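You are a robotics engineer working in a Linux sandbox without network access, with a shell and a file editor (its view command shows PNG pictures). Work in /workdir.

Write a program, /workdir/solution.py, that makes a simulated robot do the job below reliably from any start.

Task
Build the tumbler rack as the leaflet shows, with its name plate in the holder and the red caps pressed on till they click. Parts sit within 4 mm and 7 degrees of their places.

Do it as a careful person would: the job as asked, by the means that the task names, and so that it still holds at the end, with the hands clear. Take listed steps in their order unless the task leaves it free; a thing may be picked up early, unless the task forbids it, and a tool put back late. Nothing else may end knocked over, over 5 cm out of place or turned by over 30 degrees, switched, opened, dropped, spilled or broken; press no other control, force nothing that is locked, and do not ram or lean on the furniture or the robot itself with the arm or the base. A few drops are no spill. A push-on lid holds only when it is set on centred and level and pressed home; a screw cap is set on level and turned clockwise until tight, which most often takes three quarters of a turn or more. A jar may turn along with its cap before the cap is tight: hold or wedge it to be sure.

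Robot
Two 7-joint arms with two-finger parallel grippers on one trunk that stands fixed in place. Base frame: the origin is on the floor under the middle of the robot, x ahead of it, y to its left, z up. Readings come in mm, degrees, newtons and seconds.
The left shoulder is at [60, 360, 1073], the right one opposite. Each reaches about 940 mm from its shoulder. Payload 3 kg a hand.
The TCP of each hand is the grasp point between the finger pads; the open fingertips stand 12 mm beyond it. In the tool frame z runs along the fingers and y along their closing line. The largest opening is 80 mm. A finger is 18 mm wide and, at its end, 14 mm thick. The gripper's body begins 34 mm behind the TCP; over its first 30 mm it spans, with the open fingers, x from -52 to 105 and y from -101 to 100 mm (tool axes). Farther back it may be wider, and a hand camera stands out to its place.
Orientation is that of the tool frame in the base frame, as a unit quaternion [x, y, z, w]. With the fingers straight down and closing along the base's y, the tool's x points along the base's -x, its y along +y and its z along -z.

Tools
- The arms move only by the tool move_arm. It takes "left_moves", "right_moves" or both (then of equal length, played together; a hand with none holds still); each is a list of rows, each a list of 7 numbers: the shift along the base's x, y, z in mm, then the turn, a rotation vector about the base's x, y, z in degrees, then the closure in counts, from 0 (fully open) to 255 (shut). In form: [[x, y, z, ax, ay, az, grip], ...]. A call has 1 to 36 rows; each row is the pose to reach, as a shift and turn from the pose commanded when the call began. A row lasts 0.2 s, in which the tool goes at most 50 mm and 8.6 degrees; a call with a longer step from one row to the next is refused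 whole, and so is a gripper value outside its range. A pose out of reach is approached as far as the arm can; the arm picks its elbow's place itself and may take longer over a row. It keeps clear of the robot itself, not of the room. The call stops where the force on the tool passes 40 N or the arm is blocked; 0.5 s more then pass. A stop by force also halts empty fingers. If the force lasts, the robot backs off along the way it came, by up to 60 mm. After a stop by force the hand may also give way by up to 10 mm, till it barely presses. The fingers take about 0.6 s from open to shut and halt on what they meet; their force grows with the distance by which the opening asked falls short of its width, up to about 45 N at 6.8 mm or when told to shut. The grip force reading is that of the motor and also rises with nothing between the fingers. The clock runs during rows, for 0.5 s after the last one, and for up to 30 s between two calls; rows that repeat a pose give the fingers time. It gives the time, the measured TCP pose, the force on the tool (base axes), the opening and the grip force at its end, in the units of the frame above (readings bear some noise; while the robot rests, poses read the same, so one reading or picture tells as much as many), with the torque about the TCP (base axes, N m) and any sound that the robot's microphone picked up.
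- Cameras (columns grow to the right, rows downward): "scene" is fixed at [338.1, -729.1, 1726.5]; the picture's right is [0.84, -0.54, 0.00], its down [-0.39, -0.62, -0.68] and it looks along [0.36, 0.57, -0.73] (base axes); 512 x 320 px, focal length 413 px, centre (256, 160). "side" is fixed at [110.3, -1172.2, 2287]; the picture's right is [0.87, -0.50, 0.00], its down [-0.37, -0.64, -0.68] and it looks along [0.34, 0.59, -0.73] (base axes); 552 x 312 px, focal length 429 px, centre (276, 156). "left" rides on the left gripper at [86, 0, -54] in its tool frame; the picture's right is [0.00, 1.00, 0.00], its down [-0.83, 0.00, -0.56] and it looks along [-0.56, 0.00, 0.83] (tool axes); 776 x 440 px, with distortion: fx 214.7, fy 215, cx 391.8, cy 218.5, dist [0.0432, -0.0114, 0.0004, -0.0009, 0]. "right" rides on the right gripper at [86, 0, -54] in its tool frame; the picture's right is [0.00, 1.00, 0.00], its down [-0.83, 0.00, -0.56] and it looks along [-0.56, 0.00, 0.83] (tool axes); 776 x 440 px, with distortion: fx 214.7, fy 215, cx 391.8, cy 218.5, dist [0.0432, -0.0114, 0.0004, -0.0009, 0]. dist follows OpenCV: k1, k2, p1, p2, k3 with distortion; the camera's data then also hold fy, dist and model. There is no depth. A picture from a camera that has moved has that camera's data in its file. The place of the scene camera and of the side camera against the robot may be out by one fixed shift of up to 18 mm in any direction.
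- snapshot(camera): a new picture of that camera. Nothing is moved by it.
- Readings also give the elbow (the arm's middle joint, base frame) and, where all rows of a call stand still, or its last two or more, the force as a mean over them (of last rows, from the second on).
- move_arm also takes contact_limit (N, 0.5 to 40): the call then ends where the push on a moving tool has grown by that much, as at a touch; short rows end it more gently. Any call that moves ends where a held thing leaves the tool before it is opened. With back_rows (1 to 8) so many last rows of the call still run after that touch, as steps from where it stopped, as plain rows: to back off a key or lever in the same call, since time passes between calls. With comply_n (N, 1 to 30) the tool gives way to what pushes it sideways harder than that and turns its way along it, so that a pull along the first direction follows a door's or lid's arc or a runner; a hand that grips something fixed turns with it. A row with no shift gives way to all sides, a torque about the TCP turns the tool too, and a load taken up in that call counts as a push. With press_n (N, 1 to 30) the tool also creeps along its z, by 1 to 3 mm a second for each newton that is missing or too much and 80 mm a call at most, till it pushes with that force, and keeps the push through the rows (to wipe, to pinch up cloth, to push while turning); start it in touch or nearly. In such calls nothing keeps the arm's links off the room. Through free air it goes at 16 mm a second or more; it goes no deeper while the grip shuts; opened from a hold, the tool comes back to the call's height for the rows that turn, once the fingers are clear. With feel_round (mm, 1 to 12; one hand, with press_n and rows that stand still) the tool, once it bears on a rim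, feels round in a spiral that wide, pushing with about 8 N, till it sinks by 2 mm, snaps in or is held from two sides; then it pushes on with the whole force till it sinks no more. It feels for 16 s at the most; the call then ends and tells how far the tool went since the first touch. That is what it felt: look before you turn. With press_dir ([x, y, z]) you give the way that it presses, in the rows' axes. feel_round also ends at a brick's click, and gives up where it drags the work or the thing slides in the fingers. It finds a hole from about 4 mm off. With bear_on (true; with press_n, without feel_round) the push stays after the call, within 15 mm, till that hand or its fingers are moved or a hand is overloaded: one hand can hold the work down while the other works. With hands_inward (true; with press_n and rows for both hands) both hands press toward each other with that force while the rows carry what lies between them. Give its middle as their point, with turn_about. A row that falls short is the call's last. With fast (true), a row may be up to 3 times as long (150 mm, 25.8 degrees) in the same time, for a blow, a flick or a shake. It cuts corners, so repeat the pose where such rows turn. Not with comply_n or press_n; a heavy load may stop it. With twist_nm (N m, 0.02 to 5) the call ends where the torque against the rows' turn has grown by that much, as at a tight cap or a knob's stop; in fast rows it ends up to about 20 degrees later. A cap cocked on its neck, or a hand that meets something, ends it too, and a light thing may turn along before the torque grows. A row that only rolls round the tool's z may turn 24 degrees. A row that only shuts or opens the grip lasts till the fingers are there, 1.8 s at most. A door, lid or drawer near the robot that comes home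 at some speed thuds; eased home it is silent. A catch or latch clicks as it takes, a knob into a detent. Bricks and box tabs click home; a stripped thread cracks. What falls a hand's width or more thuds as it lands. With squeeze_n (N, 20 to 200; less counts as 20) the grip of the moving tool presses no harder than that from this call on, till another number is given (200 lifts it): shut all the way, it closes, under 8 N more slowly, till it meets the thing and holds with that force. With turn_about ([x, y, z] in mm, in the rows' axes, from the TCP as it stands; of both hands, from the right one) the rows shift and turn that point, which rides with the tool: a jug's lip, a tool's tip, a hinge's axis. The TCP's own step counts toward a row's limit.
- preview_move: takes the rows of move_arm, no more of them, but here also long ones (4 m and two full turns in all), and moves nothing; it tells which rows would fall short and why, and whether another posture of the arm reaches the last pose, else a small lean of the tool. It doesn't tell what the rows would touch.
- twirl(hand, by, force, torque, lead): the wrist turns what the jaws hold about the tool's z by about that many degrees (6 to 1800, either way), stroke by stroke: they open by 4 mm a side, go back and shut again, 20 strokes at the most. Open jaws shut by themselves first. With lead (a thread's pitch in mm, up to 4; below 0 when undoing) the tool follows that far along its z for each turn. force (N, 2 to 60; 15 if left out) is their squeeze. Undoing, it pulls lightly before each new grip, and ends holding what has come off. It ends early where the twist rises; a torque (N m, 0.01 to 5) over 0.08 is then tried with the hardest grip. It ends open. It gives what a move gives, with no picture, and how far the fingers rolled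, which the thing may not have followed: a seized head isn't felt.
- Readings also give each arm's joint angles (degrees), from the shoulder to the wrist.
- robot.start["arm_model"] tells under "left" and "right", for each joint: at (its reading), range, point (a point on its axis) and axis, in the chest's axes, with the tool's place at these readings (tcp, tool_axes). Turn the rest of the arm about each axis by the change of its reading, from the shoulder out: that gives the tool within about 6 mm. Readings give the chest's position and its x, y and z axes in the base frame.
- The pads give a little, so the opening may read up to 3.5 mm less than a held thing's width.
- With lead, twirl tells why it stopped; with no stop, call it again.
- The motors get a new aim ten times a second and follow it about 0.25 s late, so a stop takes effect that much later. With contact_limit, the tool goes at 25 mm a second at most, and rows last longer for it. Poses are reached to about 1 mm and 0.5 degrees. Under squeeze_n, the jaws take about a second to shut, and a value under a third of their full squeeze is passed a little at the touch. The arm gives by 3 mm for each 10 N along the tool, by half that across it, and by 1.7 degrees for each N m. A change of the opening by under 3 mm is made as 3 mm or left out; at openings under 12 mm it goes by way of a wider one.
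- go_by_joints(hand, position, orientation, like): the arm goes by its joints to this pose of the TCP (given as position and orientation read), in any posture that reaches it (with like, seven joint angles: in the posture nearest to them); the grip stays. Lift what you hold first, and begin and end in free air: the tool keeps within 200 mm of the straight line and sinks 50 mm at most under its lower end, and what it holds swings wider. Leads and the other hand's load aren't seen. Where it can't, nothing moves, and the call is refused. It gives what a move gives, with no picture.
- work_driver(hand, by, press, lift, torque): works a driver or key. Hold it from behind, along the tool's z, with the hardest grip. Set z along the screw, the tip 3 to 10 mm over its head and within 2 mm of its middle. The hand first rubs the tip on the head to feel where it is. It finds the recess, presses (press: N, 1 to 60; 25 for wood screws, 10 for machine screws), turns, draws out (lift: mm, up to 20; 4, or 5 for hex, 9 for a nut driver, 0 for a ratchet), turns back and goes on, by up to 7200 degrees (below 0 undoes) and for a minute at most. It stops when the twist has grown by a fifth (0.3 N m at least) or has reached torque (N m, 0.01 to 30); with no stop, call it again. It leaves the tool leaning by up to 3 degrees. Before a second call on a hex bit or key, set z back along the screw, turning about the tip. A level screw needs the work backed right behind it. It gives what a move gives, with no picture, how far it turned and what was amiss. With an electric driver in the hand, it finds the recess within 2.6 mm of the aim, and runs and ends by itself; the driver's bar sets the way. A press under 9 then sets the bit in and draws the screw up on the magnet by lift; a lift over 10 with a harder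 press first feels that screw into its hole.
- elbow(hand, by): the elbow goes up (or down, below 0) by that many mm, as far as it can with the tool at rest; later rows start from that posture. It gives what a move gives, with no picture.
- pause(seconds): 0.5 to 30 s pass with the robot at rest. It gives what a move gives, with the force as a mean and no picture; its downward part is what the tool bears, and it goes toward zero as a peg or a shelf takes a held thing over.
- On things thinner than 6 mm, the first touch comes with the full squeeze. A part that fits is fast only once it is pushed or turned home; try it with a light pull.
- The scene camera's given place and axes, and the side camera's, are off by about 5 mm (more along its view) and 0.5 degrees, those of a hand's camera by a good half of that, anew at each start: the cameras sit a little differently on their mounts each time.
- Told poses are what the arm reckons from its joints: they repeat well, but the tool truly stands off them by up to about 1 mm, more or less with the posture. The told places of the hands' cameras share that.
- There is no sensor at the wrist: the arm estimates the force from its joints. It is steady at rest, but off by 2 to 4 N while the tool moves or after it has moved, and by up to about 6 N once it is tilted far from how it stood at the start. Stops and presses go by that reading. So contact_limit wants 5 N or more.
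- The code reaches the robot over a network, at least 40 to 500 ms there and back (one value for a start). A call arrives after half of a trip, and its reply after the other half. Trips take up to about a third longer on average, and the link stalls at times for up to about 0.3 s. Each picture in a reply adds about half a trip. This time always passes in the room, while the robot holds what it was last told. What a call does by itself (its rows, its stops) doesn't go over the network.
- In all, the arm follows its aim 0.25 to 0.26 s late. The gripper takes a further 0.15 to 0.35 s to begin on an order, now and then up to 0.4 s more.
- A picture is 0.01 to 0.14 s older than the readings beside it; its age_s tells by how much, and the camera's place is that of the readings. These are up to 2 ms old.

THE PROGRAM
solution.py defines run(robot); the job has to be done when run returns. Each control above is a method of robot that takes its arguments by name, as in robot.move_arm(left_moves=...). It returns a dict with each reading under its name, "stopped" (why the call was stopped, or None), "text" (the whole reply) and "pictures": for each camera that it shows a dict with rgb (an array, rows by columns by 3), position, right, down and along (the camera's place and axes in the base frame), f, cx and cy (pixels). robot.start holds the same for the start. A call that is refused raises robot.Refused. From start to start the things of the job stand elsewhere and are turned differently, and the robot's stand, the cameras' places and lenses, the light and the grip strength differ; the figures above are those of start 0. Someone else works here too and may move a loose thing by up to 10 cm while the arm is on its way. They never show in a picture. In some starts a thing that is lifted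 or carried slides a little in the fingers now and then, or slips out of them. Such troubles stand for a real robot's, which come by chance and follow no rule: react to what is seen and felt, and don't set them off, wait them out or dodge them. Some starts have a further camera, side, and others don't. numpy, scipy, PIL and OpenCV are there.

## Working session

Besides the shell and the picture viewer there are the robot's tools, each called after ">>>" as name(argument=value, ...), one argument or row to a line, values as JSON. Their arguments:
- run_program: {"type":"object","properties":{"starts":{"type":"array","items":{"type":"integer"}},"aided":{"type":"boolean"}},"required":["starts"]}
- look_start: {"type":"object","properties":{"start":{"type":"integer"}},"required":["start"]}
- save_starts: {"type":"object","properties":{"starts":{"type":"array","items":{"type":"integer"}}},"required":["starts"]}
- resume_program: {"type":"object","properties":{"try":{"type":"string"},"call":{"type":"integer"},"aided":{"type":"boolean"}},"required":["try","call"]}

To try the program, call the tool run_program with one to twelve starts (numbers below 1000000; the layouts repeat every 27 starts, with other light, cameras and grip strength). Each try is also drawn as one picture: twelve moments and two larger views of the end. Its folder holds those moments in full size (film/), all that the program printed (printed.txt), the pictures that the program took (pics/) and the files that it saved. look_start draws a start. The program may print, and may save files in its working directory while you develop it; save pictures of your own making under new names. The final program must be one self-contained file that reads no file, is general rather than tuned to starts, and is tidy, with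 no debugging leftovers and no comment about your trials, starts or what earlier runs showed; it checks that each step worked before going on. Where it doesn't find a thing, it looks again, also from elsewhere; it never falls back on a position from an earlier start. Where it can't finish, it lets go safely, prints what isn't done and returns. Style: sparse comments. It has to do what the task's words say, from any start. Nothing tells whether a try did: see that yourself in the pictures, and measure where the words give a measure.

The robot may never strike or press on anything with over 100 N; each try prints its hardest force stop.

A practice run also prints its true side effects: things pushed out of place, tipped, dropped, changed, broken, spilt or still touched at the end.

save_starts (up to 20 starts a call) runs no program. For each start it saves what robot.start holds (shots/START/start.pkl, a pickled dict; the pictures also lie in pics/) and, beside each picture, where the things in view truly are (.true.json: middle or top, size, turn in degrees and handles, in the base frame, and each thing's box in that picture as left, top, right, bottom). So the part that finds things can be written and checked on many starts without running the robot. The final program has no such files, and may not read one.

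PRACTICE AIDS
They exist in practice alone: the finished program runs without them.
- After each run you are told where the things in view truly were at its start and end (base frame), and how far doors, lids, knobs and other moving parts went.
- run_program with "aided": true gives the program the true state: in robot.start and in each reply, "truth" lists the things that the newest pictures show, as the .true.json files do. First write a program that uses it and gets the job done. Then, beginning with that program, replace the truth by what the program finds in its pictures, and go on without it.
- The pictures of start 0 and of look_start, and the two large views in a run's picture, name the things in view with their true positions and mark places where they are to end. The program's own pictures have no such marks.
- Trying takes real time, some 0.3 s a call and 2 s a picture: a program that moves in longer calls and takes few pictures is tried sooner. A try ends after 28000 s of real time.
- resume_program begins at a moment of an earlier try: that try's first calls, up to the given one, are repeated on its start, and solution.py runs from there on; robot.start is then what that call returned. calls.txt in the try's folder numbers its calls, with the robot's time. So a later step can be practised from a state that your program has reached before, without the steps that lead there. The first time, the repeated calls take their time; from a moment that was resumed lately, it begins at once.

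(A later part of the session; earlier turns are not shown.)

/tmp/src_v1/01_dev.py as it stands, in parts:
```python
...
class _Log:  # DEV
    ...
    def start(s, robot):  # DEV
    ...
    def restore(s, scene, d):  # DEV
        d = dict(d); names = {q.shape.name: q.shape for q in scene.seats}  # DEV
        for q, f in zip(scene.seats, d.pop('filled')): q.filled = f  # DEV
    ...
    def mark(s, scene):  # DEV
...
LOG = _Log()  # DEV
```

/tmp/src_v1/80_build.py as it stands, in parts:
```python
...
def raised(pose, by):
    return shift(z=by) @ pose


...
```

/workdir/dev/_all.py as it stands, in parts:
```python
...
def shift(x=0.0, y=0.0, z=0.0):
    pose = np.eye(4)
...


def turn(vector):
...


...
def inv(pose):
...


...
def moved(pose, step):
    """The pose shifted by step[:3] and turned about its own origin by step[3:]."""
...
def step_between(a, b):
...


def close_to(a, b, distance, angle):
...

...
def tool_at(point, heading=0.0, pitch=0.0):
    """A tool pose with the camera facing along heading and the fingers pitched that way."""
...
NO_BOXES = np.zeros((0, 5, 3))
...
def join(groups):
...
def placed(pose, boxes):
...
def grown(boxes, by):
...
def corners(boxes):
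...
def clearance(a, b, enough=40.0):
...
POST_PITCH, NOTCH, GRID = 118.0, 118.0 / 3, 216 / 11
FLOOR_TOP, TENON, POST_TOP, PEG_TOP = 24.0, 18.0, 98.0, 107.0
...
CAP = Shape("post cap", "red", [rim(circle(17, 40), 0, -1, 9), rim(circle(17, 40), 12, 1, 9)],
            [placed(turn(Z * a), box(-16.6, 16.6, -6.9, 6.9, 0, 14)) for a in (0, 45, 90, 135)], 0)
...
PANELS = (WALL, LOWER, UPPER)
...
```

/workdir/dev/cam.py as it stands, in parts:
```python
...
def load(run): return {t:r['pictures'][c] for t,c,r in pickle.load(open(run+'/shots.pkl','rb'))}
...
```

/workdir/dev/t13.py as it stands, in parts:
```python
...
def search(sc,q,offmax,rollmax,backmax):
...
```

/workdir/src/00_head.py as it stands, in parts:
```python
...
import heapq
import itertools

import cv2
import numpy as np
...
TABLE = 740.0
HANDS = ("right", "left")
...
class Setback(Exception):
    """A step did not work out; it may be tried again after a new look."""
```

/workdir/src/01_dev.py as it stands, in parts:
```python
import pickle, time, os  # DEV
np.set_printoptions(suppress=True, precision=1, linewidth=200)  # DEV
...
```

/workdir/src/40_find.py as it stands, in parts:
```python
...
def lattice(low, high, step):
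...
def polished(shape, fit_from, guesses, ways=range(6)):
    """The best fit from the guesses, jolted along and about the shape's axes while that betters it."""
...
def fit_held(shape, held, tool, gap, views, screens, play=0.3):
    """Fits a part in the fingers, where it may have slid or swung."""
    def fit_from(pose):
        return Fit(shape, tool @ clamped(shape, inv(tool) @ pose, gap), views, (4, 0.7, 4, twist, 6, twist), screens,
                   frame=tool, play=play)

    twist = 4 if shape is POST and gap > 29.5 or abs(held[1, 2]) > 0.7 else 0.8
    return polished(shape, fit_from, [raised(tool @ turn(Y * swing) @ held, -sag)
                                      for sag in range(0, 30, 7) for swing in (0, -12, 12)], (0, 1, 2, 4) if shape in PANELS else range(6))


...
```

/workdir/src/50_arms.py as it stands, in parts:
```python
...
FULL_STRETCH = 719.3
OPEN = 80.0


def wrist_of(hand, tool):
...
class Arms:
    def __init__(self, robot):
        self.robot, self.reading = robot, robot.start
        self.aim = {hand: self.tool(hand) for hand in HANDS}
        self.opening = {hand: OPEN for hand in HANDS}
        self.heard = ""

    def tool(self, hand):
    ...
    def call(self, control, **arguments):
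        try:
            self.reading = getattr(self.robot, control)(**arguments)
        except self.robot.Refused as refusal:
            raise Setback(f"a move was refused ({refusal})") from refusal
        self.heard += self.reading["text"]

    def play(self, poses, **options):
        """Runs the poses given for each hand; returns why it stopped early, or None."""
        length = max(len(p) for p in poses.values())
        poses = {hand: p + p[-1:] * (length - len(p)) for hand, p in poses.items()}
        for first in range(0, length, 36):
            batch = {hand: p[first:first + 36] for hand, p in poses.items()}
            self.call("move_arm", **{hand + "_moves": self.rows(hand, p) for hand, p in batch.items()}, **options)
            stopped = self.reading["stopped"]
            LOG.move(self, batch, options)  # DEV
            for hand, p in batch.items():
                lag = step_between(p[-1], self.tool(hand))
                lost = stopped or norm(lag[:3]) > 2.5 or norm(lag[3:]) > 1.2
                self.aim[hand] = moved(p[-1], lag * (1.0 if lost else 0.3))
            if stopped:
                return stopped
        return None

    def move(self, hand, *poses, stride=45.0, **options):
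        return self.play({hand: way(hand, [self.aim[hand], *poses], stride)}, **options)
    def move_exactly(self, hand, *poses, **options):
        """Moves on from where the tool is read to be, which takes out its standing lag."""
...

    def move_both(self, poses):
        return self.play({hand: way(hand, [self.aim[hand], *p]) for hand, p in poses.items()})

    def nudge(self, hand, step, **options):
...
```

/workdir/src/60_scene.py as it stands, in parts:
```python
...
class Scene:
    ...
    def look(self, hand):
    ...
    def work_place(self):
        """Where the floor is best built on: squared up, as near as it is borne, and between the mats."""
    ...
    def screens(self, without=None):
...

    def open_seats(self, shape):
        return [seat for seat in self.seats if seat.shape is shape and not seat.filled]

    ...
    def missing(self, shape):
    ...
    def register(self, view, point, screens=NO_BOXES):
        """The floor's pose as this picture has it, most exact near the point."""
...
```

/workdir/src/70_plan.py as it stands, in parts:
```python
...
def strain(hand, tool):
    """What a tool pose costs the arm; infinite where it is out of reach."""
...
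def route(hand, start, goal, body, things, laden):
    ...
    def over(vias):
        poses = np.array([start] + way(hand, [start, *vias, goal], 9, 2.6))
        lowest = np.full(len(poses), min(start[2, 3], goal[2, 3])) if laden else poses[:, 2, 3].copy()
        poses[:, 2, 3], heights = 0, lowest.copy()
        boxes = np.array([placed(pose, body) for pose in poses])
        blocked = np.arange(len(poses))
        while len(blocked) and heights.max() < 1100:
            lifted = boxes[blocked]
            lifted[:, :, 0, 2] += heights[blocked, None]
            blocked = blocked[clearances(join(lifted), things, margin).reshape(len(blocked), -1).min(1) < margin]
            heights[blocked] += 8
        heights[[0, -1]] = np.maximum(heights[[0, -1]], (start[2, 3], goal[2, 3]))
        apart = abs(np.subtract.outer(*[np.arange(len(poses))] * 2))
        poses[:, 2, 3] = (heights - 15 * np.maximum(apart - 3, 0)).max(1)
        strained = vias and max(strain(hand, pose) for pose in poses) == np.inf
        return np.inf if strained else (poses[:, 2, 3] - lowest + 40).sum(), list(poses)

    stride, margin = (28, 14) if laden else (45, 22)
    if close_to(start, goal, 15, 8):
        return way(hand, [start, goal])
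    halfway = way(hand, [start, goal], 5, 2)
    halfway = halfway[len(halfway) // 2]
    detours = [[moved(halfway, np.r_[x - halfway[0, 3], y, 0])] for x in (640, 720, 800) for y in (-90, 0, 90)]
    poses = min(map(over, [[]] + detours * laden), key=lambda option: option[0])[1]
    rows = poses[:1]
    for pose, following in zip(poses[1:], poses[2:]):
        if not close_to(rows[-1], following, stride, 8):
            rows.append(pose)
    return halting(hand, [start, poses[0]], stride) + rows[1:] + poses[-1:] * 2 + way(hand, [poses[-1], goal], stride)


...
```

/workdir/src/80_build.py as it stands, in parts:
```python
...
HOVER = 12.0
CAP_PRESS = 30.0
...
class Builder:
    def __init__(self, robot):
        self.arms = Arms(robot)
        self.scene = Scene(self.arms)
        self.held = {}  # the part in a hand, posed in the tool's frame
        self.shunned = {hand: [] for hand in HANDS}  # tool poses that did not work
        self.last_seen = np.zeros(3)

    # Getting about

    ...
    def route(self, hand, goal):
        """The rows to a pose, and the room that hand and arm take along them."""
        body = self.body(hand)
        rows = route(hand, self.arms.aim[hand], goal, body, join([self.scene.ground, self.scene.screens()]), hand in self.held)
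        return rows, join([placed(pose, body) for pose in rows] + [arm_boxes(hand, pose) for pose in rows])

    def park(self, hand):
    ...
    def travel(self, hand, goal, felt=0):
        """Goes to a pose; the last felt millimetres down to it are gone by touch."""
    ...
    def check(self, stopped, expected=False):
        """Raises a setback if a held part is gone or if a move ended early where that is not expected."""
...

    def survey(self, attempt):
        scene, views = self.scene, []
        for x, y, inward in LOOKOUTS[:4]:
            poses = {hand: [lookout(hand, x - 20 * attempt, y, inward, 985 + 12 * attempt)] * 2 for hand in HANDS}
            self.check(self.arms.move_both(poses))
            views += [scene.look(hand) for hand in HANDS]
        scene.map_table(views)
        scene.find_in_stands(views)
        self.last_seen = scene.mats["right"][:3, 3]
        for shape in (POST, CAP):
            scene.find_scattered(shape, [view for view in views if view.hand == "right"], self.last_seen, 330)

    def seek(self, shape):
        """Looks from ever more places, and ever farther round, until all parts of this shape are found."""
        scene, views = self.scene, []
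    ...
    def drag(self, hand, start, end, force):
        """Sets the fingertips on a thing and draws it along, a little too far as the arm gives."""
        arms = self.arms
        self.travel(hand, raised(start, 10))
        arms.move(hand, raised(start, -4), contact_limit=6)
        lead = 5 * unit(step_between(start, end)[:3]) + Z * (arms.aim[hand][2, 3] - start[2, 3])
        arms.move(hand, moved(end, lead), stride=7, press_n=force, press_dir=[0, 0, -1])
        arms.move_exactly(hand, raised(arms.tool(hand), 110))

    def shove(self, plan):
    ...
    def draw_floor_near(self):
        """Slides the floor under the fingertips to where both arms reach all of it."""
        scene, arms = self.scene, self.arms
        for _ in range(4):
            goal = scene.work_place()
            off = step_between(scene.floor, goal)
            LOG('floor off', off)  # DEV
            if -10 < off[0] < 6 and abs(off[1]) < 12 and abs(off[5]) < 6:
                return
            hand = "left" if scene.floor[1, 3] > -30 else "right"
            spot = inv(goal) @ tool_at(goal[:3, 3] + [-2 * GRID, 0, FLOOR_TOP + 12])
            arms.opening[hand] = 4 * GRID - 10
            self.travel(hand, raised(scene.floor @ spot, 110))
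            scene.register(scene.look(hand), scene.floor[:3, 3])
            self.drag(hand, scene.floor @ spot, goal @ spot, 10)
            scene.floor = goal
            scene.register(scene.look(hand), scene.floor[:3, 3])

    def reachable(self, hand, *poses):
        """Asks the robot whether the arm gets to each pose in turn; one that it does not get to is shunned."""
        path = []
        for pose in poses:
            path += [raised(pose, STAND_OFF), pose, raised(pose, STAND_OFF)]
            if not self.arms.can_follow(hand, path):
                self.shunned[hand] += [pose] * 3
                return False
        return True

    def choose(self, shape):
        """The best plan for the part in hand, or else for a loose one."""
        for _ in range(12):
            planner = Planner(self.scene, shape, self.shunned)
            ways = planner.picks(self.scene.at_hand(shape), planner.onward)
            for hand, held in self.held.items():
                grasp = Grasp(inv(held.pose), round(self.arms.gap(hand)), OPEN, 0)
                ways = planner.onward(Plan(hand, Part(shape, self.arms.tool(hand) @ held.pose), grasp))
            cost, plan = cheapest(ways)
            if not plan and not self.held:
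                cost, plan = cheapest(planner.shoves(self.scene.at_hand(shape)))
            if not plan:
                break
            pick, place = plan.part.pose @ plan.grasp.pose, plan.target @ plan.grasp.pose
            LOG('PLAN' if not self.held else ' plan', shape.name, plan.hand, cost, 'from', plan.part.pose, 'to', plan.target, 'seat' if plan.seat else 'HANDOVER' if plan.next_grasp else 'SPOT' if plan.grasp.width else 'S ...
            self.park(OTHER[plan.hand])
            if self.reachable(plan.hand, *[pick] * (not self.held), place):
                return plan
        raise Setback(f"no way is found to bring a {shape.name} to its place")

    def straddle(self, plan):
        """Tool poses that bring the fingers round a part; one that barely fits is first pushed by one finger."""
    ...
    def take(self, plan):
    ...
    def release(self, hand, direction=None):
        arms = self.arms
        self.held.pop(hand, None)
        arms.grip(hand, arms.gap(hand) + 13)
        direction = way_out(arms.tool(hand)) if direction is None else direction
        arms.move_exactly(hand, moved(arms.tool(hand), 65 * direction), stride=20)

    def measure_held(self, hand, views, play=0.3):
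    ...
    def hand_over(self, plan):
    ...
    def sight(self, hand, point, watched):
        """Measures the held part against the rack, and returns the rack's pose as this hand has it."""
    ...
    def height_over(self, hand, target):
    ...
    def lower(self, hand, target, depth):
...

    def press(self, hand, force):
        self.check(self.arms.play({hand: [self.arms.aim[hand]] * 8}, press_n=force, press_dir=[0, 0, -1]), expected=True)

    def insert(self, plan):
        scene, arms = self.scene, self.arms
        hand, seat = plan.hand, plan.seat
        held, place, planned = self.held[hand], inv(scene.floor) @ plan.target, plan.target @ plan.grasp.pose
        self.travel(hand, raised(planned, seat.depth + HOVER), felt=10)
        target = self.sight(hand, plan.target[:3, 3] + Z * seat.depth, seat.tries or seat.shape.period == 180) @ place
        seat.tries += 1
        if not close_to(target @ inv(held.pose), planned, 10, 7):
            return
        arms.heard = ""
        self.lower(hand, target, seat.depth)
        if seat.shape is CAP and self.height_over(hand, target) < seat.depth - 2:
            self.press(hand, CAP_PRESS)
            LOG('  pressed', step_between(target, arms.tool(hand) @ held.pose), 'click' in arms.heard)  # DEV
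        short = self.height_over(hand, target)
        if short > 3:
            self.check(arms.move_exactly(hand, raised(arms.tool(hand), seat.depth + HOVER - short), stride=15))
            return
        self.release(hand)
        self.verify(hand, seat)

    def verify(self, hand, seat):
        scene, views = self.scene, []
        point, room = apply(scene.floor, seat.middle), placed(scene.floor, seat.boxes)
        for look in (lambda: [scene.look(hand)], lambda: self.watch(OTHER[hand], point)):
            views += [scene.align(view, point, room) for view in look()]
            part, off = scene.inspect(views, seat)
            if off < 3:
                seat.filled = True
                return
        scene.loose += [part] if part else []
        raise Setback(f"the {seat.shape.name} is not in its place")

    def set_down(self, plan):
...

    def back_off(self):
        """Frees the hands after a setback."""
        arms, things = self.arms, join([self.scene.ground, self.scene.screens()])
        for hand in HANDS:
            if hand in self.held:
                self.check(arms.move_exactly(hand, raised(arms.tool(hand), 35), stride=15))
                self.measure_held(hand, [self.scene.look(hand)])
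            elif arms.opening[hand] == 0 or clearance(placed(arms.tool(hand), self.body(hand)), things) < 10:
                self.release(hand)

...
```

View /workdir/shots/21/pics/000_scene.png

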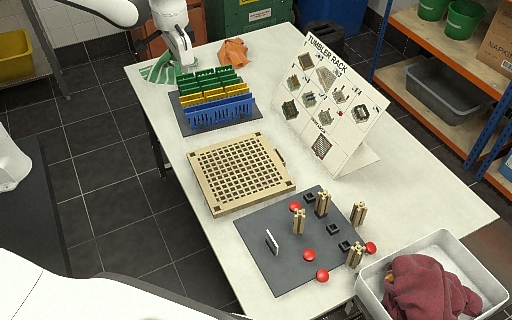

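```bash
cd /workdir && cp -r src /tmp/src_v2 && python3 - <<'E'
import re
def sub(f,a,b,n=1):
    s=open(f).read(); assert s.count(a)==n,(f,a,s.count(a)); open(f,'w').write(s.replace(a,b))
B='src/80_build.py'
s=open(B).read()
i=s.index('    def press(self, hand, force):'); j=s.index('    def verify(self, hand, seat):')
s=s[:i]+'''    def insert(self, plan):
        scene, arms = self.scene, self.arms
        hand, seat = plan.hand, plan.seat
        held, place, planned = self.held[hand], inv(scene.floor) @ plan.target, plan.target @ plan.grasp.pose
        self.travel(hand, raised(planned, seat.depth + HOVER), felt=10)
        target = self.sight(hand, plan.target[:3, 3] + Z * seat.depth, seat.tries or seat.shape.period == 180) @ place
        seat.tries += 1
        if not close_to(target @ inv(held.pose), planned, 10, 7):
            return
        arms.clicked = False
        self.lower(hand, target, seat.depth)
        short = self.height_over(hand, target)
        if seat.shape is CAP and short < seat.depth - 2:
            self.check(arms.play({hand: [arms.aim[hand]] * 8}, press_n=CAP_PRESS, press_dir=[0, 0, -1]), expected=True)
            LOG('  pressed', step_between(target, arms.tool(hand) @ held.pose), arms.clicked)  # DEV
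        if seat.shape is CAP and arms.clicked:
            seat.filled = True
            self.release(hand)
        elif seat.shape is not CAP and short < 3:
            self.release(hand)
            self.verify(hand, seat)
        else:
            self.shunned[hand] += [planned] * (seat.tries > 1)
            self.check(arms.withdraw(hand, Z * (seat.depth + HOVER - short)))

'''+s[j:]
i=s.index('    def back_off(self):')
s=s[:i]+'''    def put_aside(self, hand):
        """Puts the held part down as it hangs, on the nearest free place."""
        scene, tool, body = self.scene, self.arms.tool(hand), self.body(hand)
        low = raised(tool, TABLE + 25 - corners(placed(tool, body))[:, 2].min())
        offsets = lattice((600, -400), (800, 400), 40).reshape(-1, 2) + (0, scene.floor[1, 3]) - low[:2, 3]
        for spot in (shift(*offset) @ low for offset in sorted(offsets, key=norm)):
            if strain(hand, spot) < np.inf and clearance(placed(spot, grown(body, 25)), scene.screens()) > 0:
                self.travel(hand, spot)
                break
        self.check(self.arms.nudge(hand, Z * (TABLE - self.arms.aim[hand][2, 3]), contact_limit=6), expected=True)
        self.release(hand)

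    def back_off(self):
        """Frees the hands after a setback."""
        arms, things = self.arms, self.scene.obstacles()
        for hand in HANDS:
            with contextlib.suppress(Setback):
                if hand in self.held:
                    self.check(arms.withdraw(hand, 35 * Z))
                    self.measure_held(hand, [self.scene.look(hand)])
            if hand not in self.held and (not arms.opening[hand] or clearance(placed(arms.tool(hand), self.body(hand)), things) < 10):
                self.release(hand)

    def advance(self, shape):
        if not self.held: LOG.mark(self.scene)  # DEV
        if not self.held and self.scene.missing(shape):
            self.seek(shape)
        plan = self.choose(shape)
        if not plan:
            for hand in list(self.held):
                self.put_aside(hand)
            self.scene.loose = [part for part in self.scene.loose if part.shape is not shape]
            raise Setback(f"no way is found to bring the next {shape.name} to its place")
        if not plan.grasp.width:
            self.shove(plan)
        elif not self.held:
            self.take(plan)
        elif plan.seat:
            self.insert(plan)
        elif plan.next_grasp:
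            self.hand_over(plan)
        else:
            self.set_down(plan)
        return not self.scene.open_seats(shape)

    def persist(self, action, rounds, patience):
        """Repeats an action until it reports that it is done, bearing with so many setbacks."""
        for _ in range(rounds):
            try:
                if action():
                    return
            except (Setback, ValueError) as setback:
                print(f"Setback: {setback}.")
                LOG('SETBACK', setback, '' if isinstance(setback, Setback) else traceback.format_exc())  # DEV
                self.back_off()
                patience -= 1
                if patience < 0:
                    break
        raise Setback("too many tries have failed")

    def build(self):
        if os.path.exists('/workdir/resume.pkl') and self.arms.reading['time_s'] > 1:  # DEV
            LOG.restore(self.scene, pickle.load(open('/workdir/resume.pkl', 'rb'))); self.survey = lambda: True  # DEV
            if any(seat.filled for seat in self.scene.seats): self.draw_floor_near = lambda: True  # DEV
        self.persist(self.survey, 4, 4)
        LOG.mark(self.scene)  # DEV
        with contextlib.suppress(Setback):
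            self.persist(self.draw_floor_near, 5, 3)
        for shape in STEPS:
            self.last_seen = self.scene.mats["left" if shape in PANELS else "right"][:3, 3]
            if not self.scene.open_seats(shape): continue  # DEV
            self.persist(functools.partial(self.advance, shape), 70, 14)

    def finish(self):
        for hand in list(self.held):
            with contextlib.suppress(Setback):
                self.put_aside(hand)
        for hand in HANDS:
            with contextlib.suppress(Setback):
                self.back_off()
                self.park(hand)
        undone = collections.Counter(seat.shape.name for seat in self.scene.seats if not seat.filled)
        print("Not fitted: " + ", ".join(f"{n} x {name}" for name, n in undone.items()) if undone else "The rack is built.")


def run(robot):
    robot = LOG.start(robot)  # DEV
    builder = Builder(robot)
    try:
        builder.build()
    except Setback as setback:
        print(f"Giving up: {setback}.")
    finally:
        builder.finish()
'''
open(B,'w').write(s)
sub(B,'''            if not plan:
                break
            pick''','''            if not plan:
                return None
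            pick''')
sub(B,'''        raise Setback(f"no way is found to bring a {shape.name} to its place")

    def straddle''','''        return None

    def straddle''')
sub(B,'''        arms.move_exactly(hand, moved(arms.tool(hand), 65 * direction), stride=20)''','''        arms.withdraw(hand, 65 * direction)''')
sub(B,'''        arms.move_exactly(hand, raised(arms.tool(hand), 110))''','''        arms.withdraw(hand, 110 * Z)''')
sub(B,'''    def survey(self, attempt):
        scene, views = self.scene, []
''','''    def survey(self):
        scene, views, attempt = self.scene, [], next(self.surveys)
''')
sub(B,'''self.last_seen, 330)

''','''self.last_seen, 330)
        return True

''')
sub(B,'''        self.last_seen = np.zeros(3)
''','''        self.last_seen = np.zeros(3)
        self.surveys = itertools.count()
''')
s=open(B).read()
i=s.index('        for _ in range(4):\n            goal = scene.work_place()'); j=s.index('    def reachable')
s=s[:i]+'''        goal = scene.work_place()
        off = step_between(scene.floor, goal)
        LOG('floor off', off)  # DEV
        if -10 < off[0] < 6 and abs(off[1]) < 12 and abs(off[5]) < 6:
            return True
        hand = "left" if scene.floor[1, 3] > -30 else "right"
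        spot = inv(goal) @ tool_at(goal[:3, 3] + [-2 * GRID, 0, FLOOR_TOP + 12])
        arms.opening[hand] = 4 * GRID - 10
        self.travel(hand, raised(scene.floor @ spot, 110))
        scene.register(scene.look(hand), scene.floor[:3, 3])
        self.drag(hand, scene.floor @ spot, goal @ spot, 10)
        scene.floor = goal
        scene.register(scene.look(hand), scene.floor[:3, 3])
        return False

'''+s[j:]
open(B,'w').write(s)
sub(B,'join([self.scene.ground, self.scene.screens()]), hand in self.held)','self.scene.obstacles(), hand in self.held)')
S='src/60_scene.py'
sub(S,'''    def open_seats(self''','''    def obstacles(self):
        return NO_BOXES if self.corner is None else join([self.ground, self.screens()])

    def open_seats(self''')
A='src/50_arms.py'
sub(A,'''        self.heard = ""
''','''        self.clicked = False
        self.sunk = dict.fromkeys(HANDS, 0.0)  # how far a press has left the robot's aim below the tool
''')
sub(A,'''        self.heard += self.reading["text"]
''','''        self.clicked |= bool(re.search("heard:.*(snap|click)", self.reading["text"]))
''')
sub(A,'''                self.aim[hand] = moved(p[-1], lag * (1.0 if lost else 0.3))
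''','''                self.aim[hand] = moved(p[-1], lag * (1.0 if lost else 0.3))
                self.sunk[hand] += GIVE * options.get("press_n", 0)
''')
sub(A,'''    def move_both(self''','''    def withdraw(self, hand, step):
        sunk, self.sunk[hand] = self.sunk[hand], 0.0
        return self.move_exactly(hand, moved(self.tool(hand), step + sunk * Z), stride=45 if sunk else 20)

    def move_both(self''')
sub(A,'OPEN = 80.0\n','OPEN = 80.0\nGIVE = 0.66  # mm for each newton of a press\n')
sub('src/00_head.py','import itertools\n','import itertools\nimport re\n')
sub('src/01_dev.py','import pickle, time, os','import pickle, time, os, traceback')
F='src/40_find.py'
sub(F,'''views, (4, 0.7, 4, twist, 6, twist), screens,
                   frame=tool, play=play)

''','''views, (2, 0.7, 4, twist, 6, twist), screens,
                   frame=plumb, play=play)

    plumb = tool @ turn(Y * np.degrees(np.arctan2(tool[2, 0], tool[2, 2])))
''')
sub(F,'''    return polished(shape, fit_from, [raised(tool @ turn(Y * swing) @ held, -sag)
                                      for sag in range(0, 30, 7) for swing in (0, -12, 12)], (0, 1, 2, 4) if shape in PANELS else range(6))''',
'''    guesses = [raised(tool @ turn(Y * swing) @ held, -sag) for sag in range(0, 30, 7) for swing in (0, -12, 12)]
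    return polished(shape, fit_from, guesses, (0, 1, 2, 4) if shape in PANELS else range(6 if shape.period else 5))''')
P='src/70_plan.py'
sub(P,'min(start[2, 3], goal[2, 3])) if laden else','min(start[2, 3], goal[2, 3])) if low else')
sub(P,'''    stride, margin = (28, 14) if laden else (45, 22)
''','''    stride, margin = (28, 14) if laden else (45, 22)
    low = laden and max(start[2, 2], goal[2, 2]) < -0.6
''')
sub(P,'[[]] + detours * laden','[[]] + detours * low')
E
cat > dev/survey_only.py <<'E'
STEPS = ()
Builder.draw_floor_near = lambda self: True
Builder.finish = lambda self: None
E
./mk.sh dev/survey_only.py
```

```text
(no output)
```

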